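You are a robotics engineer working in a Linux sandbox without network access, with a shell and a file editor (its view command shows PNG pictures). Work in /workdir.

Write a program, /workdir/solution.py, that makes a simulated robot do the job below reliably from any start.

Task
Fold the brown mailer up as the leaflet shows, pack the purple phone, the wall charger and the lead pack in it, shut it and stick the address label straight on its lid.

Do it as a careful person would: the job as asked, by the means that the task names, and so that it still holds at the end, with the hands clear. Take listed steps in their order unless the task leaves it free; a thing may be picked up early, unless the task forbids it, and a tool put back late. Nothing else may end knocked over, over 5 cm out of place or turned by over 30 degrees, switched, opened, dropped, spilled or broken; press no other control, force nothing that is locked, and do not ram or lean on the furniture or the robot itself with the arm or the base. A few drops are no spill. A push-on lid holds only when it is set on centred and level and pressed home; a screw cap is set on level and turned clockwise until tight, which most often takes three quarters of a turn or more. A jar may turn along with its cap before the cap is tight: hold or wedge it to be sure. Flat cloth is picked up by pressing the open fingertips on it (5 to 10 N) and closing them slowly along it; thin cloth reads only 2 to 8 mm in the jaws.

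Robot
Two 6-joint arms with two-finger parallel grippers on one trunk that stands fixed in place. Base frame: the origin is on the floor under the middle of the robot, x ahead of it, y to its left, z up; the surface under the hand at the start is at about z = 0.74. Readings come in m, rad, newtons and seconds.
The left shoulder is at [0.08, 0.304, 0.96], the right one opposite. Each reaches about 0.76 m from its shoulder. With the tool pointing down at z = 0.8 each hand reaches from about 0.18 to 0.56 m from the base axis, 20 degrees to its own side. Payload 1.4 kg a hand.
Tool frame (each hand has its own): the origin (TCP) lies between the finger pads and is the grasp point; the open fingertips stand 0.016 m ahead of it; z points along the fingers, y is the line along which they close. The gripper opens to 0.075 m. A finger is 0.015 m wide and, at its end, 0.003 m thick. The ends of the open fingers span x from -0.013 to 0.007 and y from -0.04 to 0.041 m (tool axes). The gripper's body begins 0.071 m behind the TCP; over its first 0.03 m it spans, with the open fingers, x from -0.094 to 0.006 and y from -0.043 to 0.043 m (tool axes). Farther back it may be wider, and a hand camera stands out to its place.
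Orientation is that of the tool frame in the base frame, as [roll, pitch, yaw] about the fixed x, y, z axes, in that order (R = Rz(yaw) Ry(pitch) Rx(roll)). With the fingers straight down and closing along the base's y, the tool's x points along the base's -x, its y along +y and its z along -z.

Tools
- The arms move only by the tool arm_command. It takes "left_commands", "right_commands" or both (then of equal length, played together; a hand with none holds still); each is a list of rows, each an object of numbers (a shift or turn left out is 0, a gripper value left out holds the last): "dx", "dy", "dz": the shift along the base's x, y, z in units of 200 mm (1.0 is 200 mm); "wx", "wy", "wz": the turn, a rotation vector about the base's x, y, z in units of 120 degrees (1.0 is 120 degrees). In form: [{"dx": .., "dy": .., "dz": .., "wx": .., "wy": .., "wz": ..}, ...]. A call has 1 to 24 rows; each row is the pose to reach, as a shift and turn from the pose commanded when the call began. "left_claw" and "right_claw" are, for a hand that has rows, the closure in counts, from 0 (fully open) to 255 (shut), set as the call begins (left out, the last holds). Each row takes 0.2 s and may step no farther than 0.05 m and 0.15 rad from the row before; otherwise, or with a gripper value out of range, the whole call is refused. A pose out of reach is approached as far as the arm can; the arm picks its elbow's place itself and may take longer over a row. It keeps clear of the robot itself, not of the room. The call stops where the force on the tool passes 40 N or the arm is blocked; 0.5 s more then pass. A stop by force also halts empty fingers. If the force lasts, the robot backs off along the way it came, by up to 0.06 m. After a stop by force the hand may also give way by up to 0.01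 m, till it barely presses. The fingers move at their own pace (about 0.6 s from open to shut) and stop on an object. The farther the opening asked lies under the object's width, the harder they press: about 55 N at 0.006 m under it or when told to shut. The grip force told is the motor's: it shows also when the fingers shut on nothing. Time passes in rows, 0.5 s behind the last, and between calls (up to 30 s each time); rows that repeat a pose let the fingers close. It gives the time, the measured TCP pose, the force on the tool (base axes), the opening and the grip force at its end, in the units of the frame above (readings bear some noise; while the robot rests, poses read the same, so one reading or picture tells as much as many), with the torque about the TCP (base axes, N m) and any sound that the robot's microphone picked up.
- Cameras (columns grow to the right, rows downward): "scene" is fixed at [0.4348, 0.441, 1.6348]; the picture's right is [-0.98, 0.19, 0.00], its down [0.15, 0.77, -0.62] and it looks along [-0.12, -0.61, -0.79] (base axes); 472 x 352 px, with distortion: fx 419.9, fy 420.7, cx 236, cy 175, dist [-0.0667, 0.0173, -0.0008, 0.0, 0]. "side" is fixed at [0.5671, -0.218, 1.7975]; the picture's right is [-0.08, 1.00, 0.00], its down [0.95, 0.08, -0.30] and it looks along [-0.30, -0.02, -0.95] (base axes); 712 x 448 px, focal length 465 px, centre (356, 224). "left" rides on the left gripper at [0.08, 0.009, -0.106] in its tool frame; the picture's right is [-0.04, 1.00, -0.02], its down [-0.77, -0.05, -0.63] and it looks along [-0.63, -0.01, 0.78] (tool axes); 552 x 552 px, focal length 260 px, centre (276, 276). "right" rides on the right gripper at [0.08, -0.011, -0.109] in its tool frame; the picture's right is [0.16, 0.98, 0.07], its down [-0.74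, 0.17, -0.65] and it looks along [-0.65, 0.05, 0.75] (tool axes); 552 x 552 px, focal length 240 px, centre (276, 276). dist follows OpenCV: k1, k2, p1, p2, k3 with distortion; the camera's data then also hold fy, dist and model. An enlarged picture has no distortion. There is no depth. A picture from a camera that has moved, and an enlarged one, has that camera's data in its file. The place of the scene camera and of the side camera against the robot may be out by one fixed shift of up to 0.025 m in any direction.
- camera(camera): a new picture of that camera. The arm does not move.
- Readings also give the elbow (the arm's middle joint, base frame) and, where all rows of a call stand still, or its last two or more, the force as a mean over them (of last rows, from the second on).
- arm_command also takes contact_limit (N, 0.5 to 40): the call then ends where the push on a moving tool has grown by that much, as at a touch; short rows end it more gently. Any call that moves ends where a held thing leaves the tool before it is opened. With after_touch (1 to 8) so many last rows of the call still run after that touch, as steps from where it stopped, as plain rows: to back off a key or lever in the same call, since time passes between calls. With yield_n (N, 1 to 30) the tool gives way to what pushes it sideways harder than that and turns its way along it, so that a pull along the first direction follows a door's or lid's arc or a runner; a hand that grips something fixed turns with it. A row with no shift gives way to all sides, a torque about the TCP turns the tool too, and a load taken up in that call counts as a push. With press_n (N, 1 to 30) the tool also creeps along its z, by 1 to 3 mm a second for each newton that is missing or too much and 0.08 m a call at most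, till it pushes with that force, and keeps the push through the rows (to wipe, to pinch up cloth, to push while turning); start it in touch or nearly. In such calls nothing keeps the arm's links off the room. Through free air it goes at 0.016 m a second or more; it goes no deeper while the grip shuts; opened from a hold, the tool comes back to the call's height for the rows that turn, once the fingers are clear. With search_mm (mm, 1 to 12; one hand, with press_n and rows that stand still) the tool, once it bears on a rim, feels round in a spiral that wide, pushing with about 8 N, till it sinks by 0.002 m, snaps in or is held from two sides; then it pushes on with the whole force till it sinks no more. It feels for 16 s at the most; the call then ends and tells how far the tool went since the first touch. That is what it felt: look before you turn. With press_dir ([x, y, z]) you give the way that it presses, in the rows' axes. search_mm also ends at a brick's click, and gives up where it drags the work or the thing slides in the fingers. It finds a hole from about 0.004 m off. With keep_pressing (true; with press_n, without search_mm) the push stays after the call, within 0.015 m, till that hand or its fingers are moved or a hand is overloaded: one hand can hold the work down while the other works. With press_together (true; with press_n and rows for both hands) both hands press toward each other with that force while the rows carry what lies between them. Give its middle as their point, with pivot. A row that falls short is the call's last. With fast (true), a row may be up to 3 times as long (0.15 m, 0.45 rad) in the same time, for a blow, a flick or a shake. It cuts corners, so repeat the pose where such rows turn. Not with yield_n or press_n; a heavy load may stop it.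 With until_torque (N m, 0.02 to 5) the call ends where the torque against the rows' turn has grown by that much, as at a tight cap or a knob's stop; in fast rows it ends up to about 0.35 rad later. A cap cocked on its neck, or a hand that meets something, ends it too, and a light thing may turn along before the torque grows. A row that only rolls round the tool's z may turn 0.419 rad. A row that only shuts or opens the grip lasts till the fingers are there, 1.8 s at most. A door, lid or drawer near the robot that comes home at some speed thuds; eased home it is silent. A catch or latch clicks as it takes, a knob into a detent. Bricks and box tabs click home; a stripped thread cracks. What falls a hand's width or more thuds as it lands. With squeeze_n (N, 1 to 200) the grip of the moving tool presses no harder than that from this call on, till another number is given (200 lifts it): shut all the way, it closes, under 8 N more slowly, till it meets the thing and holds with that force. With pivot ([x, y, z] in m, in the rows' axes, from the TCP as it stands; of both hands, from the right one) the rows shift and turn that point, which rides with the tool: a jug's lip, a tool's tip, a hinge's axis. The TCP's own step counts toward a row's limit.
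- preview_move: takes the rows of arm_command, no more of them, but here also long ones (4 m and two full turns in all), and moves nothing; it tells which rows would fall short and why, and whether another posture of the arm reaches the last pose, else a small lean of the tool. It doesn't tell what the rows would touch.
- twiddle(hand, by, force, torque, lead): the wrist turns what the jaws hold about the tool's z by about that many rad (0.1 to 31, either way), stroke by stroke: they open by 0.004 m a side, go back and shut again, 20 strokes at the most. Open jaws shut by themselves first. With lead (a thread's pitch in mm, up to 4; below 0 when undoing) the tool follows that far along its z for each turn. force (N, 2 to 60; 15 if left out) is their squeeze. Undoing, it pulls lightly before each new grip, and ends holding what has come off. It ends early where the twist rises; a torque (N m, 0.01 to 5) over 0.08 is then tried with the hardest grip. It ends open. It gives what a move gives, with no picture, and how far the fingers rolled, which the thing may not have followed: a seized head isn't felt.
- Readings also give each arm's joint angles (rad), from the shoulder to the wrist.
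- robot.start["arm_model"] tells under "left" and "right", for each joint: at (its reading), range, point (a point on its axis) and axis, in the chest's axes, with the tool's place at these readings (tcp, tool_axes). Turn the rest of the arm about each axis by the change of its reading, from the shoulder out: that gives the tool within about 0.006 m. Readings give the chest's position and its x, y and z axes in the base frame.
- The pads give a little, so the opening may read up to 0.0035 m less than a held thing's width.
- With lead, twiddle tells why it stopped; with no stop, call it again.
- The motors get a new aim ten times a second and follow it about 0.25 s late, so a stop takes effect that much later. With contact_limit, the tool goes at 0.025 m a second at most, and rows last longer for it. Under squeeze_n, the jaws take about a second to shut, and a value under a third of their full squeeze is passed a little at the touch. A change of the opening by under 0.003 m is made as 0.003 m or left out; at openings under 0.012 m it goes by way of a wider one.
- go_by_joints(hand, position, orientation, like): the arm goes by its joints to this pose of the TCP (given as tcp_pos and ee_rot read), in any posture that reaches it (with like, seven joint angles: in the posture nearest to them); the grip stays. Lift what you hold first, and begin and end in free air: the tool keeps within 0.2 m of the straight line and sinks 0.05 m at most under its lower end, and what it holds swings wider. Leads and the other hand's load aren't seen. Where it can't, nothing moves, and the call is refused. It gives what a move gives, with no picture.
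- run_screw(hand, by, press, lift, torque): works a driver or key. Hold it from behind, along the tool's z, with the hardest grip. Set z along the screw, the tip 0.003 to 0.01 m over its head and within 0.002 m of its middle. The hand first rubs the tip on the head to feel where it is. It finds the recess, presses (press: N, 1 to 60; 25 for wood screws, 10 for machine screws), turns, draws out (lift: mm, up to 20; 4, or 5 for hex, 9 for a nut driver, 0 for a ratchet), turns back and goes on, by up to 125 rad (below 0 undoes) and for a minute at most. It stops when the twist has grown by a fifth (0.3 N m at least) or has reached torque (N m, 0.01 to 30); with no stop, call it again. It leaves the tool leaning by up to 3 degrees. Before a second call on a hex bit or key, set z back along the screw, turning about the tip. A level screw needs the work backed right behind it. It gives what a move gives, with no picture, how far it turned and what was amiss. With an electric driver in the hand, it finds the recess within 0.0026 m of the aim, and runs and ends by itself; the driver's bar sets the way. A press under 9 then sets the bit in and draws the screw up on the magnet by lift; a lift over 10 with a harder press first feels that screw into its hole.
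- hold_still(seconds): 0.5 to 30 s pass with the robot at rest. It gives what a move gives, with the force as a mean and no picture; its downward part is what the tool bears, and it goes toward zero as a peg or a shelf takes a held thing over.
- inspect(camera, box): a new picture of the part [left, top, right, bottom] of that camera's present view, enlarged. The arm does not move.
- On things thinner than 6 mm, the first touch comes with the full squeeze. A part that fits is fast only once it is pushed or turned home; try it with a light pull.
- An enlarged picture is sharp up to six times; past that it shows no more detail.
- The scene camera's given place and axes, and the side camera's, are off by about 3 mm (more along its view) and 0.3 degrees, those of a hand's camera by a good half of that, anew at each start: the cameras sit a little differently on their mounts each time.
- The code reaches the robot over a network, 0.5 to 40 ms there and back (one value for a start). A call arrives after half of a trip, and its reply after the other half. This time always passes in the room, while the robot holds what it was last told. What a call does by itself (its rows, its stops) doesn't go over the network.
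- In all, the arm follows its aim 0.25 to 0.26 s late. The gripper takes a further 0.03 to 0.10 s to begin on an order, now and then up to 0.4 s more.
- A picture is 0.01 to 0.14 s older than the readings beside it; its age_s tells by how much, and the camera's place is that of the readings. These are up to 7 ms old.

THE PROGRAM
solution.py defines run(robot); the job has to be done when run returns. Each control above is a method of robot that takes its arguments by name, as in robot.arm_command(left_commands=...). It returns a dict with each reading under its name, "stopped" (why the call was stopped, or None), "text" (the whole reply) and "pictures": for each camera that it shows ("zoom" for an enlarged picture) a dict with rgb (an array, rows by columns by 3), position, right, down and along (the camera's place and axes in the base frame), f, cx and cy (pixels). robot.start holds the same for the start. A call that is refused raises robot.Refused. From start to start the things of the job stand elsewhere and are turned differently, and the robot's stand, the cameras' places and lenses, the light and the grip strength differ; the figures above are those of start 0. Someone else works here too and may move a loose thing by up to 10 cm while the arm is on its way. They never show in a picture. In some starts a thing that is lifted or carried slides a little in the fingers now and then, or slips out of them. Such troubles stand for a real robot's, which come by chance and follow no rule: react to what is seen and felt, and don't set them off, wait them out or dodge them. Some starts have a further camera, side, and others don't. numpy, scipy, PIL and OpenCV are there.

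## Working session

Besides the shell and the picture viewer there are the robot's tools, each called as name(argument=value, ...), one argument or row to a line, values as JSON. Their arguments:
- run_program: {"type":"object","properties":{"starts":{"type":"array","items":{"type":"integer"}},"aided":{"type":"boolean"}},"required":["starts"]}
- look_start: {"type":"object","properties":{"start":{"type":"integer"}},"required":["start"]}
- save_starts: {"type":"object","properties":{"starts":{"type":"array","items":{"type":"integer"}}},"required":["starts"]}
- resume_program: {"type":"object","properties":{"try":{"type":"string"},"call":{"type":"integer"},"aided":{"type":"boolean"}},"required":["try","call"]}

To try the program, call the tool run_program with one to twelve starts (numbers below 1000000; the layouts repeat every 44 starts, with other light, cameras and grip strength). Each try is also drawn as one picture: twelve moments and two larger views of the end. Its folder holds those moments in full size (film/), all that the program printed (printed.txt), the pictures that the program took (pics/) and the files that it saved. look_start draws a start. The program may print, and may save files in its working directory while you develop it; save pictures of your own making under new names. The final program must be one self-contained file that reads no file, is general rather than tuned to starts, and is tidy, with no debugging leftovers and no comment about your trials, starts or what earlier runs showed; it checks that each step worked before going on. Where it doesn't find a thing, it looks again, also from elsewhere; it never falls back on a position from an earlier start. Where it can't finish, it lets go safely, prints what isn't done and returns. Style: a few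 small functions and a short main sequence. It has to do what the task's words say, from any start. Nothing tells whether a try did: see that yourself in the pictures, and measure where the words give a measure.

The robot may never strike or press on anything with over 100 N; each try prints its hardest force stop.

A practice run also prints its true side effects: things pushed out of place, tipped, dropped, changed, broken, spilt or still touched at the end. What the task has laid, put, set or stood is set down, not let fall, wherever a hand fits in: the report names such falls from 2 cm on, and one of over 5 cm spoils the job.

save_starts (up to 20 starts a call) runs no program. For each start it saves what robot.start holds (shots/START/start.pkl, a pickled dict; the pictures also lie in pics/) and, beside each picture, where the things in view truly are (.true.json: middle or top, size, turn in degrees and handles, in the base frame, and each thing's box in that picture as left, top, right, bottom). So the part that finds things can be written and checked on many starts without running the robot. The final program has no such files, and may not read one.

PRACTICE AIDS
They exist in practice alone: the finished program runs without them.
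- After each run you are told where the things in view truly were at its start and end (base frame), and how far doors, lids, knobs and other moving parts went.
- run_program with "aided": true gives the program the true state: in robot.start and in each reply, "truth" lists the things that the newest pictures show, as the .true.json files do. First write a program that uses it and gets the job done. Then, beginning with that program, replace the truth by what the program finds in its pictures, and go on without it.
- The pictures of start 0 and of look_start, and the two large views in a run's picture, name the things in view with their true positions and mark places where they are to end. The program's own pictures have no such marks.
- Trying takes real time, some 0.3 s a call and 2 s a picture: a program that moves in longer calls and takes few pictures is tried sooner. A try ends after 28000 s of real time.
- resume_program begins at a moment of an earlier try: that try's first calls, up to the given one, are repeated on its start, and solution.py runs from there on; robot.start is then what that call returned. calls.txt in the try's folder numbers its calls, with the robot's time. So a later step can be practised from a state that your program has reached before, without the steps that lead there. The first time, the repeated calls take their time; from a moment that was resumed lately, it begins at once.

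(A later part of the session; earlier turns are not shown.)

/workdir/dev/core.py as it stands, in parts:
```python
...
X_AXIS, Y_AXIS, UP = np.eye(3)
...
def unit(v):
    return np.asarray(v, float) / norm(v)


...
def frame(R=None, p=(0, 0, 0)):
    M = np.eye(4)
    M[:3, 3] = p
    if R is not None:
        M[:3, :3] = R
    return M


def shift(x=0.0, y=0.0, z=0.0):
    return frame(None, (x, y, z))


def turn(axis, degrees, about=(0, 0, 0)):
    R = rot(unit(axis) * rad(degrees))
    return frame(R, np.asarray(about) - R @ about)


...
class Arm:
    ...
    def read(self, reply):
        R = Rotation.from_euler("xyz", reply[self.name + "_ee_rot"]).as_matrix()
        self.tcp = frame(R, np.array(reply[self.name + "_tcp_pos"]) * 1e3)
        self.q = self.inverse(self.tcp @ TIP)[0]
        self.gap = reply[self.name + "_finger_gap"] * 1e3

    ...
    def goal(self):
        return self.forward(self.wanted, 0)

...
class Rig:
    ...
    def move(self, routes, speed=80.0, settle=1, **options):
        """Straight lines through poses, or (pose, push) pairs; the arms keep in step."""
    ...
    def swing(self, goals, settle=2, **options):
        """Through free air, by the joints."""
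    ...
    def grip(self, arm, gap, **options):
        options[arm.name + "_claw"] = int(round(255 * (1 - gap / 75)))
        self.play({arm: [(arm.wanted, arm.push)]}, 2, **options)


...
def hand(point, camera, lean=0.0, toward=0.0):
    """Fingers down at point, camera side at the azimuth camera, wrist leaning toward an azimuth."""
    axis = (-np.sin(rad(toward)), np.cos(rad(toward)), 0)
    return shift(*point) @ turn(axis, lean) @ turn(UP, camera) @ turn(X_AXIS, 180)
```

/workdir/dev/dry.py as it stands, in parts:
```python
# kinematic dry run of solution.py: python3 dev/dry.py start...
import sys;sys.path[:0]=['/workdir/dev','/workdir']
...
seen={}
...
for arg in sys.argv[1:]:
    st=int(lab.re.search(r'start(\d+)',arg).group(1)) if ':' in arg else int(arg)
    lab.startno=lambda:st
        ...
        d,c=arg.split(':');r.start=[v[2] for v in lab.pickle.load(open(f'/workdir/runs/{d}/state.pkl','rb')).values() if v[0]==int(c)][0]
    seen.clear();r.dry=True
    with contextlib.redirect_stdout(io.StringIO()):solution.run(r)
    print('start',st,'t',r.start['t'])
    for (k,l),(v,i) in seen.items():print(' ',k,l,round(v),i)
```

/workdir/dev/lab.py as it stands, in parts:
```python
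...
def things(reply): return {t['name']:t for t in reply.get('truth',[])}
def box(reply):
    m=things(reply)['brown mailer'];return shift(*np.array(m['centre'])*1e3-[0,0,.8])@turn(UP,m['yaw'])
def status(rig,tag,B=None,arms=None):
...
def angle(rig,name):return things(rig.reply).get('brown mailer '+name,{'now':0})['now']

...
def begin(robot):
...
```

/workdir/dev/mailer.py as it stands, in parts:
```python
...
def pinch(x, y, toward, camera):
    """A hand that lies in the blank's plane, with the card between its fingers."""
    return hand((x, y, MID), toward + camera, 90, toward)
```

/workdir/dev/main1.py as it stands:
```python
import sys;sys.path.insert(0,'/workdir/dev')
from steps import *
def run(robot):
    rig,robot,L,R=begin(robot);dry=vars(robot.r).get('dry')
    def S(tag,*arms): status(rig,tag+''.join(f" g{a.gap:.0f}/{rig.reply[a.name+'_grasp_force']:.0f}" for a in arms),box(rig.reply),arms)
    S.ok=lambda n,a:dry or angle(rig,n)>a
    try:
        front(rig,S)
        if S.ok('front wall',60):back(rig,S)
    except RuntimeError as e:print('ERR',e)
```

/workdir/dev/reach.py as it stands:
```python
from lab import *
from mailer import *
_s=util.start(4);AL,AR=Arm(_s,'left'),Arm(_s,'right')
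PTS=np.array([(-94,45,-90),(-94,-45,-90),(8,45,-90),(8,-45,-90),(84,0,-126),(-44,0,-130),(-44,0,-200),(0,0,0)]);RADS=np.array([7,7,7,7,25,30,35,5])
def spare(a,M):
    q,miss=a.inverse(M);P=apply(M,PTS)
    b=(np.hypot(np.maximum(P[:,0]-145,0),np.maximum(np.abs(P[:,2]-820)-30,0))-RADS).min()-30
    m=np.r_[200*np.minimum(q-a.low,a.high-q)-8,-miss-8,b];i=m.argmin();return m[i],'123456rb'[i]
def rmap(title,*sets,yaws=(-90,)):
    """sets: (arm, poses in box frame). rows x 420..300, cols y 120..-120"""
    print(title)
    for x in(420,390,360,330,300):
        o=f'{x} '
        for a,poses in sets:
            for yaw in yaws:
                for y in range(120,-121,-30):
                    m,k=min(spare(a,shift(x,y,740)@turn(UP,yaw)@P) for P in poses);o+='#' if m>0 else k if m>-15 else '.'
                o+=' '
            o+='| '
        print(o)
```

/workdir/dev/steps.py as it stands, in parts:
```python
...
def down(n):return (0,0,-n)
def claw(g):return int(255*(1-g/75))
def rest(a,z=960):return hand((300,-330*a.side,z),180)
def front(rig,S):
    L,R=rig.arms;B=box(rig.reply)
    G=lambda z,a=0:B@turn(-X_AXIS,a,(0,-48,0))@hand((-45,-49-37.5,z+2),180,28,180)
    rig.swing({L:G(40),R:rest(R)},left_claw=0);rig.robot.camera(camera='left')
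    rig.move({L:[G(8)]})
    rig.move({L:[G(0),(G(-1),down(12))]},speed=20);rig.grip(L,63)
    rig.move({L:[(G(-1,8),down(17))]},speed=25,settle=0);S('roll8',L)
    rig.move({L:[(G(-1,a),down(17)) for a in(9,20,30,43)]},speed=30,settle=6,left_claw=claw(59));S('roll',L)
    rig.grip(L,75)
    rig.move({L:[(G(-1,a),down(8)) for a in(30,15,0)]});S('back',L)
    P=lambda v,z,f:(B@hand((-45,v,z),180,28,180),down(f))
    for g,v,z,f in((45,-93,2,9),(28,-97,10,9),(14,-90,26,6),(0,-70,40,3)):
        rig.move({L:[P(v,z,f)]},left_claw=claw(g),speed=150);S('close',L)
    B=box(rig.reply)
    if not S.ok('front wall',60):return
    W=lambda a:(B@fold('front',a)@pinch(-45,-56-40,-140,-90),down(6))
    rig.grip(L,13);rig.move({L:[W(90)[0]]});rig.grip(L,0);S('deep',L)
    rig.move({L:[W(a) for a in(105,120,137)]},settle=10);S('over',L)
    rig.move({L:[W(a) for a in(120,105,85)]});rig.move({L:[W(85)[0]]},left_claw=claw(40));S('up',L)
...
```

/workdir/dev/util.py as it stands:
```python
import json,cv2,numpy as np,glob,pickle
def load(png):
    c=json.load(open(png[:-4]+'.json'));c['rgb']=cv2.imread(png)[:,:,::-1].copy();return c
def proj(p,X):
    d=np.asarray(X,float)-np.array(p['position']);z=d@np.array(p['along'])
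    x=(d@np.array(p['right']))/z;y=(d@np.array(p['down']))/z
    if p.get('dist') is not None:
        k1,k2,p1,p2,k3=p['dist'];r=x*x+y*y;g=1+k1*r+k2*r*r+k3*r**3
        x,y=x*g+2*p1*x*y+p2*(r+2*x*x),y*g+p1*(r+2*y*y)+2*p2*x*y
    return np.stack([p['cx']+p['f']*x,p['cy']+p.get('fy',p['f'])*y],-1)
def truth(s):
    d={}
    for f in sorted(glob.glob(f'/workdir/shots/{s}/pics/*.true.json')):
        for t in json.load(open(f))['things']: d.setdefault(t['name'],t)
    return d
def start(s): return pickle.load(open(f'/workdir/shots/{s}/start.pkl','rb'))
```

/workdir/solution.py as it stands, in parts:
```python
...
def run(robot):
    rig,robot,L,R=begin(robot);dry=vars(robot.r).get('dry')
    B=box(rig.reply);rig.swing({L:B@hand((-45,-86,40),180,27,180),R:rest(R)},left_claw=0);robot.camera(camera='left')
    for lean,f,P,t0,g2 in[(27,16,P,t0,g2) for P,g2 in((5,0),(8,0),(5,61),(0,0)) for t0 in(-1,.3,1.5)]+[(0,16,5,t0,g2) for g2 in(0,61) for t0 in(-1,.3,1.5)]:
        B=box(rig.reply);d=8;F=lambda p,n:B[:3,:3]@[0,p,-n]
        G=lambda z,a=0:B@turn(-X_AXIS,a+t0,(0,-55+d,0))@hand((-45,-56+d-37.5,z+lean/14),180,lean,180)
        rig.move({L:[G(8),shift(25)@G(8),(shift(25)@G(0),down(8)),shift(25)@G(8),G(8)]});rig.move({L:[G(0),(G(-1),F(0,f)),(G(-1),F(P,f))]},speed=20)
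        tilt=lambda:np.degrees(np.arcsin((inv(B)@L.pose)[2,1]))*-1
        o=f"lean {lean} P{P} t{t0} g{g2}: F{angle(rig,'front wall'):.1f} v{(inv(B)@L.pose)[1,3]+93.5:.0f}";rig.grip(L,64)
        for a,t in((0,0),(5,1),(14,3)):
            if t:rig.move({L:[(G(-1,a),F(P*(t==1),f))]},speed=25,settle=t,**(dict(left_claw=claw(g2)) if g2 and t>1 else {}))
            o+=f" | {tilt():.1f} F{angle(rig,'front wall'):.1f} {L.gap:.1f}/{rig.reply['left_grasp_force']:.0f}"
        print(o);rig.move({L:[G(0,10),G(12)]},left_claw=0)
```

```bash
cd /workdir && ./last
```

```text
## /workdir/runs/030_start8
lean 27 P5 t-1 g0: F0.0 v9 | -1.9 F0.0 64.4/2 | -0.7 F0.1 64.0/0 | 8.6 F0.9 63.8/0
lean 27 P5 t0.3 g0: F0.4 v15 | -1.9 F0.6 64.4/2 | -0.4 F0.6 64.0/0 | 9.1 F0.7 63.8/0
lean 27 P5 t1.5 g0: F0.7 v20 | -1.8 F1.1 64.4/1 | 0.3 F1.1 64.0/0 | 9.8 F1.0 63.8/0
lean 27 P8 t-1 g0: F0.0 v10 | -2.1 F0.0 64.7/4 | -5.9 F-0.0 64.0/0 | 2.9 F0.0 64.2/1
lean 27 P8 t0.3 g0: F0.0 v17 | -2.2 F0.2 64.5/3 | -5.8 F0.2 64.0/0 | 3.2 F0.2 64.2/1
lean 27 P8 t1.5 g0: F0.0 v23 | -2.1 F0.7 64.5/2 | -3.5 F0.8 64.1/1 | 5.5 F0.8 64.0/1
lean 27 P5 t-1 g61: F0.0 v9 | -1.9 F0.1 64.4/2 | -2.2 F0.1 64.0/0 | 7.2 F0.1 60.8/0
lean 27 P5 t0.3 g61: F0.0 v16 | -1.8 F0.2 64.6/3 | 2.1 F3.1 64.0/0 | 11.2 F0.0 60.7/0
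lean 27 P5 t1.5 g61: F0.0 v9 | -0.0 F0.0 63.7/0 | 4.6 F0.0 63.3/0 | 13.7 F0.0 59.8/0
lean 27 P0 t-1 g0: F0.0 v6 | -1.0 F-0.0 66.4/10 | 3.9 F5.4 66.3/10 | 12.6 F15.3 66.0/8
lean 27 P0 t0.3 g0: F0.0 v6 | -0.1 F0.2 65.1/8 | 4.5 F1.9 63.4/0 | 13.5 F1.9 63.2/0
lean 27 P0 t1.5 g0: F1.7 v6 | 0.9 F1.6 65.5/10 | 5.6 F6.7 65.4/10 | 14.5 F0.2 63.2/0
lean 0 P5 t-1 g0: F0.0 v8 | -1.6 F0.1 66.2/9 | 2.8 F4.6 66.0/9 | 11.9 F14.6 65.8/7
lean 0 P5 t0.3 g0: F0.8 v7 | -0.6 F0.8 66.0/11 | 4.1 F5.7 66.0/10 | 13.4 F0.8 63.7/0
lean 0 P5 t1.5 g0: F0.8 v8 | -0.2 F-0.0 64.4/2 | 4.7 F0.2 63.4/0 | 13.8 F0.2 63.6/0
lean 0 P5 t-1 g61: F0.2 v8 | -1.7 F0.3 65.8/10 | 2.9 F5.1 65.7/9 | 12.4 F15.0 63.6/10
STOP stopped in row 6 (left hand): the force on the tool passed its limit at 40 N (the readings
lean 0 P5 t0.3 g61: F0.5 v8 | -0.3 F1.0 65.7/10 | 4.5 F6.1 65.7/9 | 13.8 F1.9 61.1/0
lean 0 P5 t1.5 g61: F1.9 v7 | 0.8 F1.9 66.2/10 | 5.5 F1.0 63.6/0 | 14.5 F1.0 60.2/0
```

```bash
cd /workdir && python3 - <<'E'
s=open('solution.py').read()
a=s.index("    for lean,f,P");b=s.index("\n",a)
s=s[:a]+"    for lean,f,P,t0,g2 in[(27,f,0,t0,g2) for f,g2 in((16,0),(16,61),(11,0)) for t0 in(-.7,-1.5,-2.3,-3.2,-4.5)]:"+s[b:]
open('solution.py','w').write(s)
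E
```

```text
(no output)
```

run_program(
  starts=[8],
  aided=true,
)

```text
start 8: the program crashed; ended at 113 s after 58 calls; force stops 0; side effects: none; picture: runs/031_start8/film.png
truly, at the start (base frame, m): brown mailer middle [0.348, 0.012, 0.742], turned -94.0 degrees; purple phone middle [0.371, 0.291, 0.748], turned -109.0 degrees; brown mailer inside top [0.352, 0.012, 0.743], turned -94.0 degrees; wall charger middle [0.516, 0.341, 0.749], turned 119.0 degrees; lead pack middle [0.557, 0.213, 0.749], turned -151.0 degrees; address label middle [0.443, -0.209, 0.816], turned -110.0 degrees; brown mailer right outer wall middle [0.34, -0.11, 0.742], turned to -0.0 degrees (shut 90.0, open 0.0); brown mailer right wall top middle [0.338, -0.143, 0.742], turned to 0.0 degrees (shut 90.0, open 0.0); brown mailer right front ear middle [0.255, -0.095, 0.742], turned to -0.0 degrees (shut 90.0, open 0.0); brown mailer right inner wall middle [0.335, -0.176, 0.742], turned to 0.0 degrees (shut 90.0, open 0.0); brown mailer left inner wall middle [0.361, 0.199, 0.742], turned to 0.0 degrees (shut 90.0, open 0.0); brown mailer right back ear middle [0.426, -0.107, 0.742], turned to 0.0 degrees (shut 90.0, open 0.0); brown mailer left wall top middle [0.359, 0.167, 0.742], turned to 0.0 degrees (shut 90.0, open 0.0); brown mailer front wall middle [0.262, 0.018, 0.742], turned to 0.0 degrees (shut 90.0, open 0.0); brown mailer back wall middle [0.435, 0.006, 0.742], turned to -0.0 degrees (shut 90.0, open 0.0); brown mailer left outer wall middle [0.357, 0.134, 0.742], turned to -0.0 degrees (shut 90.0, open 0.0)
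truly, at the end (base frame, m): brown mailer middle [0.34, 0.014, 0.742], turned -94.0 degrees; purple phone middle [0.371, 0.291, 0.748], turned -109.0 degrees; brown mailer inside top [0.344, 0.014, 0.743], turned -94.0 degrees; wall charger middle [0.516, 0.341, 0.749], turned 119.0 degrees; lead pack middle [0.557, 0.213, 0.749], turned -151.0 degrees; address label middle [0.443, -0.209, 0.816], turned -110.0 degrees; brown mailer front wall middle [0.254, 0.02, 0.742], turned to 0.0 degrees (shut 90.0, open 0.0); brown mailer left front ear middle [0.263, 0.133, 0.742], turned to 0.1 degrees (shut 90.0, open 0.0); brown mailer left outer wall middle [0.349, 0.136, 0.742], turned to 0.0 degrees (shut 90.0, open 0.0); brown mailer left wall top middle [0.351, 0.169, 0.742], turned to -0.0 degrees (shut 90.0, open 0.0); brown mailer left inner wall middle [0.353, 0.202, 0.742], turned to -0.0 degrees (shut 90.0, open 0.0); brown mailer right front ear middle [0.248, -0.093, 0.742], turned to 0.0 degrees (shut 90.0, open 0.0); brown mailer back wall middle [0.427, 0.008, 0.742], turned to -0.0 degrees (shut 90.0, open 0.0); brown mailer left back ear middle [0.433, 0.121, 0.742], turned to 0.0 degrees (shut 90.0, open 0.0); brown mailer right outer wall middle [0.332, -0.107, 0.742], turned to 0.0 degrees (shut 90.0, open 0.0); brown mailer right wall top middle [0.33, -0.141, 0.742], turned to 0.0 degrees (shut 90.0, open 0.0)
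truly, parts that move: brown mailer right outer wall turns from 90 (shut) to 0 (open) degrees: -0 at the start, -0 to 0.1 on the way, 0 at the end; brown mailer right wall top turns from 90 (shut) to 0 (open) degrees: 0 at the start, 0 to 0 on the way, 0 at the end; brown mailer right front ear turns from 90 (shut) to 0 (open) degrees: -0 at the start, -0 to -0 on the way, 0 at the end; brown mailer right inner wall turns from 90 (shut) to 0 (open) degrees: 0 at the start, 0 to 0 on the way, 0 at the end; brown mailer left inner wall turns from 90 (shut) to 0 (open) degrees: 0 at the start, 0 to 0 on the way, -0 at the end; brown mailer right back ear turns from 90 (shut) to 0 (open) degrees: 0 at the start, 0 to 0 on the way, 0 at the end; brown mailer left wall top turns from 90 (shut) to 0 (open) degrees: 0 at the start, 0 to 0 on the way, -0 at the end; brown mailer front wall turns from 90 (shut) to 0 (open) degrees: 0 at the start, 0 to 15.1 on the way, 0 at the end
Traceback (most recent call last):
  File "solution.py", line 9, in run
    rig.move({L:[G(8),shift(25)@G(8),(shift(25)@G(0),down(8)),shift(25)@G(8),G(8)]});rig.move({L:[G(0),(G(-1),F(0,f)),(G(-1),F(P,f))]},speed=20)
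                                                                                     ~~~~~~~~^^^^^^^^^^^^^^^^^^^^^^^^^^^^^^^^^^^^^^^^^^^^^^^^^^^
  File "/workdir/dev/core.py", line 245, in move
    self.play({arm: path[1:] for arm, path in paths.items()}, settle, **options)
    ~~~~~~~~~^^^^^^^^^^^^^^^^^^^^^^^^^^^^^^^^^^^^^^^^^^^^^^^^^^^^^^^^^^^^^^^^^^^
  File "/workdir/dev/core.py", line 228, in play
    raise RuntimeError([l for l in self.reply["text"].split("\n") if "out of reach" in l])
RuntimeError: ["left hand out of reach, approached as far as the arm can: row 8 (row 8: the arm would meet the robot's body; short by 0.008 m and 0.035 rad)"]
```

```bash
cd /workdir && ./last
```

```text
## /workdir/runs/031_start8
lean 27 P0 t-0.7 g0: F0.0 v8 | -1.0 F0.1 65.9/12 | 3.4 F4.9 65.8/11 | 12.5 F15.1 65.4/9
lean 27 P0 t-1.5 g0: F0.0 v6 | -1.3 F-0.0 64.7/4 | 3.5 F4.9 64.7/5 | 11.9 F14.2 64.5/4
lean 27 P0 t-2.3 g0: F0.0 v7 | -1.5 F0.0 64.2/2 | 2.8 F4.2 64.0/2 | 11.3 F0.3 63.2/0
lean 27 P0 t-3.2 g0: F0.0 v7 | -1.7 F0.0 64.0/2 | 1.9 F0.0 63.3/0 | 10.7 F0.0 63.2/0
lean 27 P0 t-4.5 g0: F0.0 v9 | -2.5 F0.0 63.4/0 | 0.6 F0.0 63.3/0 | 9.5 F0.0 63.2/0
lean 27 P0 t-0.7 g61: F0.0 v7 | -1.2 F0.2 65.3/8 | 3.5 F5.2 65.3/8 | 12.5 F14.9 62.9/9
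lean 27 P0 t-1.5 g61: F0.0 v6 | -1.4 F0.1 64.7/5 | 3.3 F5.0 64.7/4 | 12.0 F14.2 62.5/10
lean 27 P0 t-2.3 g61: F0.0 v7 | -1.4 F0.3 64.7/5 | 2.6 F4.4 64.7/5 | 11.5 F13.7 62.3/9
lean 27 P0 t-3.2 g61: F0.0 v8 | -1.4 F0.2 64.2/2 | 1.5 F0.2 63.4/0 | 10.4 F0.2 60.1/0
```

```bash
cd /workdir
python3 - <<'E'
s=open('dev/steps.py').read()
old=s[s.index("    G=lambda z,a=0:B@turn"):s.index("    rig.grip(L,75)")]
s=s.replace(old,'''    G=lambda z,a=0:B@turn(-X_AXIS,a,(0,-50,0))@hand((-45,-48-37.5,z+2),180,27,180)
    rig.swing({L:G(40),R:rest(R)},left_claw=0);rig.robot.camera(camera='left')
    rig.move({L:[G(10,-4)]});rig.move({L:[G(2,-4),(G(0,-4),down(16))]},speed=20)
    for t in np.arange(-3.6,3,.7):
        rig.move({L:[(G(-1,t),down(16))]},left_claw=claw(72));rig.grip(L,64);print(f"t{t:.1f} {rig.reply['left_grasp_force']}",end=' ')
        if rig.reply['left_grasp_force']>=4:break
    rig.move({L:[(G(-1,t+3),down(16))]},speed=25,settle=0)
    rig.move({L:[(G(-1,a),down(16)) for a in(9,20,30,43)]},speed=40,settle=6,left_claw=claw(60.5));S('roll',L)
''').replace("180,28,180","180,27,180")
open('dev/steps.py','w').write(s)
E
cp dev/main1.py solution.py; sed -i 's/        front(rig,S)/        drag(rig,S,378);front(rig,S)/' solution.py; python3 dev/dry.py 8
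```

```text
start 8 t 74.4
```

run_program(
  starts=[8,11],
  aided=true,
)

```text
start 8: the program ran to its end; ended at 48 s after 29 calls; force stops 0; side effects: none; picture: runs/032_start8/film.png
truly, at the start (base frame, m): brown mailer middle [0.348, 0.012, 0.742], turned -94.0 degrees; purple phone middle [0.371, 0.291, 0.748], turned -109.0 degrees; brown mailer inside top [0.352, 0.012, 0.743], turned -94.0 degrees; wall charger middle [0.516, 0.341, 0.749], turned 119.0 degrees; lead pack middle [0.557, 0.213, 0.749], turned -151.0 degrees; address label middle [0.443, -0.209, 0.816], turned -110.0 degrees; brown mailer right outer wall middle [0.34, -0.11, 0.742], turned to -0.0 degrees (shut 90.0, open 0.0); brown mailer right wall top middle [0.338, -0.143, 0.742], turned to 0.0 degrees (shut 90.0, open 0.0); brown mailer right front ear middle [0.255, -0.095, 0.742], turned to -0.0 degrees (shut 90.0, open 0.0); brown mailer right inner wall middle [0.335, -0.176, 0.742], turned to 0.0 degrees (shut 90.0, open 0.0); brown mailer left inner wall middle [0.361, 0.199, 0.742], turned to 0.0 degrees (shut 90.0, open 0.0); brown mailer right back ear middle [0.426, -0.107, 0.742], turned to 0.0 degrees (shut 90.0, open 0.0); brown mailer left wall top middle [0.359, 0.167, 0.742], turned to 0.0 degrees (shut 90.0, open 0.0); brown mailer front wall middle [0.262, 0.018, 0.742], turned to 0.0 degrees (shut 90.0, open 0.0); brown mailer back wall middle [0.435, 0.006, 0.742], turned to -0.0 degrees (shut 90.0, open 0.0); brown mailer left outer wall middle [0.357, 0.134, 0.742], turned to -0.0 degrees (shut 90.0, open 0.0)
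truly, at the end (base frame, m): brown mailer middle [0.352, 0.009, 0.742], turned -92.0 degrees; purple phone middle [0.371, 0.291, 0.748], turned -109.0 degrees; brown mailer inside top [0.356, 0.009, 0.743], turned -92.0 degrees; wall charger middle [0.516, 0.341, 0.749], turned 119.0 degrees; lead pack middle [0.557, 0.213, 0.749], turned -151.0 degrees; address label middle [0.443, -0.209, 0.816], turned -110.0 degrees; brown mailer left front ear middle [0.274, 0.124, 0.757], turned to 0.1 degrees (shut 90.0, open 0.0); brown mailer front wall middle [0.269, 0.011, 0.757], turned to 29.8 degrees (shut 90.0, open 0.0); brown mailer left outer wall middle [0.355, 0.131, 0.742], turned to 0.0 degrees (shut 90.0, open 0.0); brown mailer left wall top middle [0.356, 0.164, 0.742], turned to -0.0 degrees (shut 90.0, open 0.0); brown mailer left inner wall middle [0.358, 0.197, 0.742], turned to -0.0 degrees (shut 90.0, open 0.0); brown mailer left back ear middle [0.44, 0.119, 0.742], turned to 0.3 degrees (shut 90.0, open 0.0); brown mailer back wall middle [0.439, 0.006, 0.742], turned to -0.0 degrees (shut 90.0, open 0.0); brown mailer right front ear middle [0.267, -0.102, 0.757], turned to 0.1 degrees (shut 90.0, open 0.0); brown mailer right outer wall middle [0.348, -0.113, 0.742], turned to -0.0 degrees (shut 90.0, open 0.0); brown mailer right back ear middle [0.433, -0.107, 0.742], turned to 0.1 degrees (shut 90.0, open 0.0)
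truly, parts that move: brown mailer right outer wall turns from 90 (shut) to 0 (open) degrees: -0 at the start, -0 to 0.1 on the way, -0 at the end; brown mailer right wall top turns from 90 (shut) to 0 (open) degrees: 0 at the start, 0 to 0 on the way, 0 at the end; brown mailer right front ear turns from 90 (shut) to 0 (open) degrees: -0 at the start, -0 to 0.1 on the way, 0.1 at the end; brown mailer right inner wall turns from 90 (shut) to 0 (open) degrees: 0 at the start, 0 to 0 on the way, 0 at the end; brown mailer left inner wall turns from 90 (shut) to 0 (open) degrees: 0 at the start, 0 to 0 on the way, -0 at the end; brown mailer right back ear turns from 90 (shut) to 0 (open) degrees: 0 at the start, 0 to 0.1 on the way, 0.1 at the end; brown mailer left wall top turns from 90 (shut) to 0 (open) degrees: 0 at the start, 0 to 0 on the way, -0 at the end; brown mailer front wall turns from 90 (shut) to 0 (open) degrees: 0 at the start, 0 to 84.8 on the way, 29.8 at the end

start 11: the program ran to its end; ended at 36 s after 23 calls; force stops 0; side effects: none; picture: runs/032_start11/film.png
truly, at the start (base frame, m): brown mailer middle [0.359, 0.011, 0.74], turned -104.0 degrees; purple phone middle [0.565, 0.162, 0.746], turned -110.0 degrees; brown mailer inside top [0.363, 0.01, 0.741], turned -104.0 degrees; wall charger middle [0.393, 0.3, 0.747], turned -59.0 degrees; lead pack middle [0.562, 0.265, 0.747], turned -141.0 degrees; address label middle [0.444, -0.294, 0.814], turned -117.0 degrees; brown mailer right outer wall middle [0.329, -0.107, 0.74], turned to -0.0 degrees (shut 90.0, open 0.0); brown mailer right wall top middle [0.321, -0.14, 0.74], turned to 0.0 degrees (shut 90.0, open 0.0); brown mailer right front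 ear middle [0.248, -0.078, 0.74], turned to -0.0 degrees (shut 90.0, open 0.0); brown mailer right inner wall middle [0.313, -0.171, 0.74], turned to 0.0 degrees (shut 90.0, open 0.0); brown mailer right back ear middle [0.414, -0.12, 0.74], turned to 0.0 degrees (shut 90.0, open 0.0); brown mailer front wall middle [0.275, 0.032, 0.74], turned to 0.0 degrees (shut 90.0, open 0.0); brown mailer back wall middle [0.444, -0.011, 0.74], turned to -0.0 degrees (shut 90.0, open 0.0); brown mailer left front ear middle [0.304, 0.142, 0.74], turned to -0.0 degrees (shut 90.0, open 0.0); brown mailer left inner wall middle [0.406, 0.193, 0.74], turned to 0.0 degrees (shut 90.0, open 0.0); brown mailer left wall top middle [0.397, 0.161, 0.74], turned to 0.0 degrees (shut 90.0, open 0.0)
truly, at the end (base frame, m): brown mailer middle [0.426, -0.005, 0.74], turned -101.0 degrees; purple phone middle [0.571, 0.162, 0.746], turned -110.0 degrees; brown mailer inside top [0.43, -0.006, 0.741], turned -101.0 degrees; wall charger middle [0.393, 0.3, 0.747], turned -59.0 degrees; lead pack middle [0.562, 0.265, 0.747], turned -141.0 degrees; address label middle [0.444, -0.294, 0.814], turned -117.0 degrees; brown mailer left front ear middle [0.368, 0.121, 0.757], turned to 0.0 degrees (shut 90.0, open 0.0); brown mailer front wall middle [0.346, 0.01, 0.757], turned to 34.8 degrees (shut 90.0, open 0.0); brown mailer left outer wall middle [0.449, 0.115, 0.74], turned to 0.0 degrees (shut 90.0, open 0.0); brown mailer left wall top middle [0.455, 0.147, 0.74], turned to -0.0 degrees (shut 90.0, open 0.0); brown mailer left inner wall middle [0.461, 0.18, 0.74], turned to -0.0 degrees (shut 90.0, open 0.0); brown mailer right front ear middle [0.326, -0.101, 0.757], turned to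 0.1 degrees (shut 90.0, open 0.0); brown mailer left back ear middle [0.531, 0.09, 0.74], turned to 0.0 degrees (shut 90.0, open 0.0); brown mailer back wall middle [0.512, -0.021, 0.74], turned to -0.1 degrees (shut 90.0, open 0.0); brown mailer right outer wall middle [0.403, -0.125, 0.74], turned to 0.0 degrees (shut 90.0, open 0.0); brown mailer right wall top middle [0.397, -0.158, 0.74], turned to 0.0 degrees (shut 90.0, open 0.0)
truly, parts that move: brown mailer right outer wall turns from 90 (shut) to 0 (open) degrees: -0 at the start, -0 to -0 on the way, 0 at the end; brown mailer right wall top turns from 90 (shut) to 0 (open) degrees: 0 at the start, 0 to 0 on the way, 0 at the end; brown mailer right front ear turns from 90 (shut) to 0 (open) degrees: -0 at the start, -0 to 0.1 on the way, 0.1 at the end; brown mailer right inner wall turns from 90 (shut) to 0 (open) degrees: 0 at the start, 0 to 0 on the way, 0 at the end; brown mailer right back ear turns from 90 (shut) to 0 (open) degrees: 0 at the start, 0 to 0 on the way, 0 at the end; brown mailer front wall turns from 90 (shut) to 0 (open) degrees: 0 at the start, 0 to 80 on the way, 34.8 at the end; brown mailer back wall turns from 90 (shut) to 0 (open) degrees: -0 at the start, -0.1 to -0 on the way, -0.1 at the end; brown mailer left front ear turns from 90 (shut) to 0 (open) degrees: -0 at the start, -0 to -0 on the way, 0 at the end
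```

```bash
cd /workdir && ./last
```

```text
## /workdir/runs/032_start11
#3 press g75/0: [359, 11, 740] -104 |l [-1.8 17.6 -1.9] f[0.1 0.1 -2.7]
#4 dragged g75/0: [366, 15, 740] -104 |l [-0.6 29. -2. ] f[0. 0.2 -3.8]
t-3.6 9.7 #13 roll g61/1: [366, 15, 740] -104 F=48 |l [-48.8 -74.2 19.5] f[0.8 1.5 -12.1]
#15 back g74/0: [366, 15, 740] -104 F=20.6 |l [-49. -91.5 2.2] f[1. 0.9 -9.4]
#16 close g45/6: [372, 13, 740] -104 F=22.8 |l [-47.4 -89.9 4.9] f[0.8 -0.9 -9.4]
#17 close g30/10: [381, 9, 740] -103 F=30.6 |l [-48.1 -94.3 12.7] f[-0.5 -2.6 -6.4]
STOP stopped in row 2 (left hand): the held thing left the tool; the commanded pose is now the 
#19 close g15/4: [378, 16, 740] -103 F=51.8 |l [-46.8 -86.9 30.9] f[2.1 -1.2 -8.1]
#20 close g3/8: [374, 13, 740] -102 F=80 |l [-47.8 -65.9 42.3] f[0.4 -1.7 -1.9]
#23 deep g0/41: [426, -5, 740] -101 F=34.8 |l [-53.4 -108.9 41.5] f[-0.6 -0.3 0.9]
ERR left misses by 4 at [ 20.  72.  58.  89.  34. -81.]
## /workdir/runs/032_start8
#3 press g75/0: [348, 12, 742] -94 |l [-1.8 18.8 -1.9] f[0.2 -0. -1.5]
#4 dragged g75/0: [364, 14, 742] -94 |l [-0.3 26.5 -1.9] f[0.4 0.7 -2.3]
t-3.6 1.6 t-2.9 1.5 t-2.2 4.7 #17 roll g61/3: [365, 14, 742] -94 F=45.4 |l [-48.1 -74.7 20.8] f[0.4 0.8 -13.1]
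#19 back g75/0: [365, 14, 742] -94 F=19.4 |l [-48.3 -92.4 2. ] f[1.3 1. -8.9]
#20 close g45/2: [372, 11, 742] -93 F=19.8 |l [-49. -91.4 4.7] f[0.5 -1.4 -7.1]
#21 close g29/6: [381, 6, 742] -93 F=27.9 |l [-49.7 -96.7 12.8] f[-1.1 -2.9 -4. ]
#22 close g16/9: [379, 10, 742] -92 F=46.5 |l [-49.4 -90.6 28.4] f[-0.1 -2. -4.2]
#23 close g2/21: [362, 9, 743] -94 t2 F=84.8 |l [-48.3 -59.7 46.9] f[0.8 -1. -5.8]
#26 deep g0/42: [396, 8, 742] -97 F=29.8 |l [-38.7 -91.6 42.3] f[-0.9 -0. 1.3]
#27 over g0/42: [396, 9, 742] -97 F=29.8 |l [-49.4 -56.4 5.5] f[0.9 -1.3 -1.1]
#29 up g40/0: [352, 9, 742] -92 F=29.8 |l [-48.4 -47.7 41.1] f[0.1 0.3 0.2]
```

```bash
cd /workdir && python3 - <<'E'
s=open('dev/steps.py').read()
s=s.replace("180,27,180","180,40,180").replace("-48-37.5,z+2)","-48-37.5,z+3)")
s=s.replace("rig.grip(L,13);rig.move({L:[W(90)[0]]});rig.grip(L,0);S('deep',L)","rig.grip(L,0);S('deep',L)")
s=s.replace("pinch(-45,-56-40,-140,-90)","pinch(-45,-56-45,-130,-90)").replace("for a in(105,120,137)","for a in(90,105,120,135)")
open('dev/steps.py','w').write(s)
E
sed -i 's/drag(rig,S,378);front/front/' solution.py; python3 dev/dry.py 032_start8:5
```

```text
start 8 t 72.7
```

resume_program(
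  try="032_start8",
  call=5,
  aided=true,
)

```text
start 8: the program ran to its end; ended at 63 s after 35 calls; force stops 0; side effects: mailer front is still touched; picture: runs/033_start8/film.png
truly, at the start (base frame, m): brown mailer middle [0.348, 0.012, 0.742], turned -94.0 degrees; purple phone middle [0.371, 0.291, 0.748], turned -109.0 degrees; brown mailer inside top [0.352, 0.012, 0.743], turned -94.0 degrees; wall charger middle [0.516, 0.341, 0.749], turned 119.0 degrees; lead pack middle [0.557, 0.213, 0.749], turned -151.0 degrees; address label middle [0.443, -0.209, 0.816], turned -110.0 degrees; brown mailer right outer wall middle [0.34, -0.11, 0.742], turned to -0.0 degrees (shut 90.0, open 0.0); brown mailer right wall top middle [0.338, -0.143, 0.742], turned to 0.0 degrees (shut 90.0, open 0.0); brown mailer right front ear middle [0.255, -0.095, 0.742], turned to -0.0 degrees (shut 90.0, open 0.0); brown mailer right inner wall middle [0.335, -0.176, 0.742], turned to 0.0 degrees (shut 90.0, open 0.0); brown mailer left inner wall middle [0.361, 0.199, 0.742], turned to 0.0 degrees (shut 90.0, open 0.0); brown mailer right back ear middle [0.426, -0.107, 0.742], turned to 0.0 degrees (shut 90.0, open 0.0); brown mailer left wall top middle [0.359, 0.167, 0.742], turned to 0.0 degrees (shut 90.0, open 0.0); brown mailer front wall middle [0.262, 0.018, 0.742], turned to 0.0 degrees (shut 90.0, open 0.0); brown mailer back wall middle [0.435, 0.006, 0.742], turned to -0.0 degrees (shut 90.0, open 0.0); brown mailer left outer wall middle [0.357, 0.134, 0.742], turned to -0.0 degrees (shut 90.0, open 0.0)
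truly, at the end (base frame, m): brown mailer middle [0.367, 0.031, 0.768], turned -92.0 degrees; purple phone middle [0.371, 0.291, 0.748], turned -109.0 degrees; brown mailer inside top [0.371, 0.031, 0.769], turned -92.0 degrees; wall charger middle [0.516, 0.341, 0.749], turned 119.0 degrees; lead pack middle [0.557, 0.213, 0.749], turned -151.0 degrees; address label middle [0.443, -0.209, 0.816], turned -110.0 degrees; brown mailer front wall middle [0.307, 0.039, 0.798], turned to 82.7 degrees (shut 90.0, open 0.0); brown mailer left front ear middle [0.311, 0.15, 0.776], turned to 0.1 degrees (shut 90.0, open 0.0); brown mailer left outer wall middle [0.371, 0.151, 0.746], turned to 2.1 degrees (shut 90.0, open 0.0); brown mailer right outer wall middle [0.363, -0.089, 0.79], turned to 0.0 degrees (shut 90.0, open 0.0); brown mailer right back ear middle [0.448, -0.083, 0.788], turned to 0.5 degrees (shut 90.0, open 0.0); brown mailer right wall top middle [0.362, -0.121, 0.796], turned to 0.0 degrees (shut 90.0, open 0.0); brown mailer left wall top middle [0.372, 0.184, 0.742], turned to 8.3 degrees (shut 90.0, open 0.0); brown mailer right front ear middle [0.304, -0.073, 0.817], turned to 0.1 degrees (shut 90.0, open 0.0); brown mailer right inner wall middle [0.361, -0.154, 0.802], turned to 0.0 degrees (shut 90.0, open 0.0); brown mailer left inner wall middle [0.373, 0.217, 0.742], turned to 0.2 degrees (shut 90.0, open 0.0)
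truly, parts that move: brown mailer right outer wall turns from 90 (shut) to 0 (open) degrees: -0 at the start, -0 to 0.4 on the way, 0 at the end; brown mailer right wall top turns from 90 (shut) to 0 (open) degrees: 0 at the start, 0 to 0 on the way, 0 at the end; brown mailer right front ear turns from 90 (shut) to 0 (open) degrees: -0 at the start, -0 to 0.1 on the way, 0.1 at the end; brown mailer right inner wall turns from 90 (shut) to 0 (open) degrees: 0 at the start, 0 to 0 on the way, 0 at the end; brown mailer left inner wall turns from 90 (shut) to 0 (open) degrees: 0 at the start, 0 to 0.2 on the way, 0.2 at the end; brown mailer right back ear turns from 90 (shut) to 0 (open) degrees: 0 at the start, 0 to 0.5 on the way, 0.5 at the end; brown mailer left wall top turns from 90 (shut) to 0 (open) degrees: 0 at the start, 0 to 8.5 on the way, 8.3 at the end; brown mailer front wall turns from 90 (shut) to 0 (open) degrees: 0 at the start, 0 to 134.4 on the way, 82.7 at the end
```

```bash
cd /workdir && ./last
```

```text
## /workdir/runs/033_start8
resumed 032_start8 5 0.18
t-3.6 2.2 t-2.9 3.8 t-2.2 3.7 t-1.5 4.8 #19 roll g61/0: [364, 13, 742] -94 F=45.3 |l [-49.5 -73.5 21.7] f[0.7 0.3 -14.2]
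#21 back g74/0: [364, 13, 742] -94 F=19 |l [-50.2 -91.3 3.4] f[2.2 1.2 -11. ]
#22 close g45/4: [373, 9, 742] -94 F=20.4 |l [-49.9 -90.2 5.6] f[-0.3 -1.7 -7.4]
#23 close g29/6: [382, 6, 742] -93 F=28.3 |l [-48.2 -97.4 13.4] f[-4.4 -3.5 -1.1]
#24 close g16/10: [381, 7, 742] -93 F=46.2 |l [-48.4 -91.2 29.2] f[-1.8 -2.6 -3.1]
#25 close g2/14: [363, 10, 743] -94 t1 F=85.5 |l [-47.6 -60.6 46.3] f[1.3 -0.8 -5. ]
#26 deep g2/15: [363, 10, 743] -94 t1 F=85.5 |l [-47.7 -60.7 46.3] f[1.4 -0.7 -5.2]
#27 over g2/14: [371, 6, 742] -93 F=134 |l [-49.1 -24.6 31.5] f[0.5 -1.7 -6.4]
#29 up g40/0: [356, 6, 742] -94 F=73.6 |l [-49.8 -53.9 47.7] f[0. 0.2 0.1]
#32 rolled g2/54: [367, 31, 768] -92 t11 F=82.8 lt=8.5 |l [-50.9 -61.8 31.1] f[-1.5 -1.6 -2.6]
#37 pinched g0/37: [367, 31, 768] -92 t11 F=82.8 lt=8.4 |r [100.8 76.4 93.2] f[-0.4 -0.1 -0.3]
#38 lift30 g2/54 g0/38: [367, 31, 768] -92 t11 F=82.7 lt=8.4 |l [-51. -62.1 31.1] f[-1. -1.4 -3.6] |r [92.9 71.9 104.7] f[0.3 0.4 0.8]
#39 lift60 g2/54 g0/37: [367, 31, 768] -92 t11 F=82.7 lt=8.3 |l [-51. -62.1 31. ] f[-1.1 -1.5 -3.6] |r [83.8 58.7 116.1] f[0.9 -0.1 0.4]
#40 lift85 g2/54 g0/38: [367, 31, 768] -92 t11 F=82.7 lt=8.3 |l [-51. -62.1 31. ] f[-1.1 -1.5 -3.6] |r [83. 44.6 118.5] f[0.1 0.3 0.1]
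```

```bash
cd /workdir
cat > dev/mailer.py <<'E'
from core import *

# ---------------------------------------------------------------- the mailer
# Flat-blank coordinates: x to the right, y toward the lid, z up from the table.
# The right half is described; the left one is its mirror image.

MID = 0.8
HINGES = {"front": ("base", -X_AXIS, (0, -56)), "back": ("base", X_AXIS, (0, 56)),
          "lid": ("back", X_AXIS, (0, 118)), "tuck": ("lid", X_AXIS, (0, 227.7)),
          "front ear": ("front", -Y_AXIS, (88.4, 0)), "back ear": ("back", -Y_AXIS, (88.4, 0)),
          "wing": ("lid", -Y_AXIS, (82.4, 0)), "outer": ("base", -Y_AXIS, (90.7, 0)),
          "top": ("outer", -Y_AXIS, (152.8, 0)), "inner": ("top", -Y_AXIS, (157.5, 0))}


def fold(panel, *degrees):
    """Where a panel's flat coordinates go, given the hinge angles from the base out to it."""
    if panel == "base":
        return np.eye(4)
    parent, axis, point = HINGES[panel]
    return fold(parent, *degrees[:-1]) @ turn(axis, degrees[-1], (*point, MID))


def mirror(pose, side):
    return np.diag([side, 1, 1, 1]) @ pose @ np.diag([1, side, 1, 1])


def pinch(x, y, toward, camera):
    """A hand that lies in the blank's plane, with the card between its fingers."""
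    return hand((x, y, MID), toward + camera, 90, toward)
E
cd dev; python3 - <<'E'
from reach import *
T=lambda r:turn((-83,163,0),r,(219,40,0))
E=lambda r,w,e,t:T(r)@mirror(fold('back ear',w,e)@pinch(118,96,t,-90),-1)
print(E(13,0,0,0)[:3,3])
rmap('L pinch e20 t0; e20 t-10; over 132 t36 e0; e-8',*[(AL,[E(13,0,20,t)@shift(z=-k) for k in(0,50)]) for t in(0,-10)],*[(AL,[E(0,132,e,36)]) for e in(0,-8)])
rmap('back ear 110 t36; 125 t36; 125 t50; 140 t50',*[(AL,[E(0,85,e,t)]) for e,t in((110,36),(125,36),(125,50),(140,50))])
F=lambda e,t:mirror(fold('front ear',85,e)@pinch(120,-98,-t,-90),-1)
rmap('front ear 0 t80;20 t80; 20 t60;140 t120',*[(AL,[F(e,t)]) for e,t in((0,80),(20,80),(20,60),(140,120))])
E
```

```text
[-111.6   99.3   62.6]
L pinch e20 t0; e20 t-10; over 132 t36 e0; e-8
420 ...rr#### | ######### | ######### | .######## | 
390 .4####### | ######### | ######### | .######## | 
360 4######## | ######### | ######### | .######## | 
330 ######### | ######### | 6######## | .######## | 
300 ######### | ######### | .####4### | .6####### | 
back ear 110 t36; 125 t36; 125 t50; 140 t50
420 ######### | ########r | ########r | ######r.. | 
390 ######### | ######### | ######### | #######r. | 
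360 ######### | ######### | ######### | ########. | 
330 ######### | ######### | ######### | ########4 | 
300 bbbbbbbbb | ######### | ######### | ######### | 
front ear 0 t80;20 t80; 20 t60;140 t120
420 ######... | ######### | ######### | ######### | 
390 #####6... | ######### | ######### | ######### | 
360 #####.... | ######### | ######### | ######### | 
330 ####6.... | ######### | ######### | bbbbbbbbb | 
300 ####..... | ########6 | ######### | ......... | 
```

```bash
cd /workdir && cat > dev/steps.py <<'E'
from lab import *
from mailer import *
def down(n):return (0,0,-n)
def claw(g):return int(255*(1-g/75))
def rest(a,z=960):return hand((300,-330*a.side,z),180)
def drag(rig,S,x=375,y=10,yaw=-90):
    L,R=rig.arms;B=box(rig.reply);C=shift(x,y,B[2,3])@turn(UP,yaw);H=lambda z:hand((0,20,z),180+45)
    rig.swing({L:B@H(40),R:rest(R)},left_claw=0);rig.robot.camera(camera='left')
    D=frame(C[:3,:3],B[:3,3])
    rig.move({L:[B@H(6),(B@H(0),down(14)),(D@H(0),down(14))]},speed=40,settle=3);S('turned',L);B=box(rig.reply)
    d=C[:3,3]-B[:3,3];f=unit(d)*1.2+down(3)
    rig.move({L:[(D@H(0),f),(shift(*d)@D@H(0),f)]},speed=40,settle=3);S('dragged',L)
    rig.move({L:[L.pose,shift(z=40)@L.pose]})
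def front(rig,S):
    L,R=rig.arms;B=box(rig.reply)
    G=lambda z,a=0:B@turn(-X_AXIS,a,(0,-50,0))@hand((50,-48-37.5,z+3),0,40,0)
    rig.swing({R:G(40),L:rest(L)},right_claw=0);rig.robot.camera(camera='right')
    rig.move({R:[G(10,-4)]});rig.move({R:[G(2,-4),(G(0,-4),down(16))]},speed=20)
    for t in np.arange(-3.6,3,.7):
        rig.move({R:[(G(-1,t),down(16))]},right_claw=claw(72));rig.grip(R,64);print(f"t{t:.1f} {rig.reply['right_grasp_force']}",end=' ')
        if rig.reply['right_grasp_force']>=4 or S.dry:break
    rig.move({R:[(G(-1,t+3),down(16))]},speed=25,settle=0)
    rig.move({R:[(G(-1,a),down(16)) for a in(9,20,30,43)]},speed=40,settle=6,right_claw=claw(60));S('roll',R)
    rig.grip(R,75)
    rig.move({R:[(G(-1,a),down(8)) for a in(30,15,0)]})
    P=lambda v,z,f:(B@hand((50,v,z),0,40,0),down(f))
    for g,v,z,f in((45,-98,2,9),(28,-106,10,9),(14,-100,26,6),(0,-70,40,3)):
        rig.move({R:[P(v,z,f)]},right_claw=claw(g),speed=150)
    S('closed',R);B=box(rig.reply);S.need('front wall',60)
    W=lambda a:B@fold('front',a)@pinch(50,-101,-50,90)
    rig.move({R:[(W(a),down(6)) for a in(90,105,120,137)]},settle=18);S('over',R)
    rig.move({R:[(W(a),down(4)) for a in(120,105)]+[W(82)]})
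HOLD=fold('front',82)@pinch(68,-96,-40,90)
def back(rig,S):
    L,R=rig.arms;B=box(rig.reply)
    rig.grip(R,20);rig.move({R:[B@HOLD]});rig.grip(R,0);S('hold',R)
    T=lambda r:B@turn((-83,163,0),r,(219,40,0))
    E=lambda r,w,e,t:T(r)@mirror(fold('back ear',w,e)@pinch(116,95,t,-90),-1)
    rig.move({R:[T(13)@HOLD]});S('rolled',R)
    rig.swing({L:E(13,0,20,-8)@shift(z=-60)},left_claw=claw(60));rig.robot.camera(camera='left')
    rig.move({L:[E(13,0,20,-8)]});rig.grip(L,0);S('pinched',L)
    for r,w,e,t in((10,30,25,5),(5,60,18,25),(0,90,0,36),(0,110,0,36),(0,135,0,36)):
        rig.move({R:[(T(r)@HOLD,down(4*(r<1)))],L:[(E(r,w,e,t),down(4))]},speed=60,settle=18 if w>120 else 1);S(f'lift{r,w,e}',L)
    rig.robot.camera(camera='scene');rig.robot.camera(camera='left');S.need('back wall',100)
    rig.move({L:[E(0,110,0,36),E(0,82,0,36)],R:[(B@HOLD,down(12))]});S('back',L)
    rig.move({L:[E(0,82,e,t) for e,t in((30,40),(60,44),(90,44),(120,40),(138,36))]},settle=12);S('ear',L)
    rig.move({L:[E(0,82,e,t) for e,t in((110,40),(85,40))]});rig.grip(L,30);rig.move({L:[L.goal@shift(z=-50)]});S('off')
    F=lambda e,t:B@mirror(fold('front ear',82,e)@pinch(118,-94,-t,-90),-1)
    rig.swing({L:F(15,65)@shift(z=-50)},left_claw=claw(50));rig.move({L:[F(15,65)]});rig.grip(L,0);rig.robot.camera(camera='left');S('pinched',L)
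    rig.move({L:[F(e,t) for e,t in((45,90),(75,115),(105,120),(138,120))]},settle=12);S('ear',L)
    rig.move({L:[F(e,t) for e,t in((105,120),(85,120))]});rig.grip(L,30);rig.move({L:[L.goal@shift(z=-50)]});S('off')
E
cat > solution.py <<'E'
import sys;sys.path.insert(0,'/workdir/dev')
from steps import *
def run(robot):
    rig,robot,L,R=begin(robot)
    def S(tag,*arms): status(rig,tag+''.join(f" g{a.gap:.0f}/{rig.reply[a.name+'_grasp_force']:.0f}" for a in arms),box(rig.reply),arms)
    S.dry=vars(robot.r).get('dry')
    def need(n,a):
        if not S.dry and angle(rig,n)<a:raise RuntimeError(n)
    S.need=need
    try:
        for step in(drag,front,back):step(rig,S)
    except RuntimeError as e:print('ERR',e)
E
cat > steps <<'E'
#!/bin/bash
# usage: ./steps "a,b" dryarg...   sets the steps that solution.py runs, then dry-runs
sed -i "s/for step in(.*):step/for step in($1,):step/" /workdir/solution.py; shift; python3 /workdir/dev/dry.py "$@"
E
chmod +x steps; cp solution.py dev/main1.py; ./steps front,back 032_start8:5
```

```text
start 8 t 92.0
  BEAM right (11, 18) 18 f1
  BEAM right (11, 20) 24 f1
  HANDS (11, 46) 4 ('cam', 'f2')
  BEAM left (11, 51) 17 cam
```

```bash
cd /workdir && sed -i 's/x=375,y=10/x=388,y=20/; s/((30,40),(60,44),(90,44),(120,40),(138,36))/((30,34),(60,35),(90,38),(115,42),(130,43))/' dev/steps.py && cat >> dev/dry.py <<'E'
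E
python3 - <<'E'
s=open('/workdir/dev/dry.py').read()
s=s.replace("    st=int(lab.re","    arg,*at=arg.split('@')\n    st=int(lab.re")
s=s.replace("    seen.clear()","""    if at:
        x,y,w=map(float,at[0].split(','));m=lab.things(r.start)['brown mailer'];m['centre']=[x/1e3,y/1e3,m['centre'][2]];m['yaw']=w
    seen.clear()""").replace("print('start',st,","print('start',st,*at,")
open('/workdir/dev/dry.py','w').write(s)
E
./steps drag,front,back 8@388,20,-90
```

```text
/workdir/dev/core.py:17: RuntimeWarning: invalid value encountered in divide
  return np.asarray(v, float) / norm(v)
Traceback (most recent call last):
  File "/workdir/dev/dry.py", line 48, in <module>
    with contextlib.redirect_stdout(io.StringIO()):solution.run(r)
                                                   ~~~~~~~~~~~~^^^
  File "/workdir/solution.py", line 11, in run
    for step in(drag,front,back,):step(rig,S)
                                  ~~~~^^^^^^^
  File "/workdir/dev/steps.py", line 12, in drag
    rig.move({L:[(D@H(0),f),(shift(*d)@D@H(0),f)]},speed=40,settle=3);S('dragged',L)
    ~~~~~~~~^^^^^^^^^^^^^^^^^^^^^^^^^^^^^^^^^^^^^^^^^^^^^^^^^^^^^^^^^
  File "/workdir/dev/core.py", line 245, in move
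    self.play({arm: path[1:] for arm, path in paths.items()}, settle, **options)
    ~~~~~~~~~^^^^^^^^^^^^^^^^^^^^^^^^^^^^^^^^^^^^^^^^^^^^^^^^^^^^^^^^^^^^^^^^^^^
  File "/workdir/dev/dry.py", line 19, in play
    N={a:{k:v[::3] for k,v in shape.parts(a,a.aim,a.gap).items()} for a in self.arms}
                              ~~~~~~~~~~~^^^^^^^^^^^^^^^
  File "/workdir/dev/shape.py", line 25, in parts
    d['j5']=cyl(p[4]-o*10,p[4]+o*35,30);d['j4']=cyl(p[3]-ax[3]*35,p[3]+ax[3]*35,30);d['fore']=cyl(p[2],p[3],28,8);d['upper']=cyl(p[1],p[2],35,10)
            ~~~^^^^^^^^^^^^^^^^^^^^^^^^
  File "/workdir/dev/shape.py", line 9, in cyl
    return np.vstack([a+(b-a)*k+ring*r for k in np.linspace(0,1,int(norm(b-a)/s)+2)]+[c+ring*r*k for c in(a,b) for k in(.25,.5,.75)])
                                                                ~~~^^^^^^^^^^^^^
ValueError: cannot convert float NaN to integer
```

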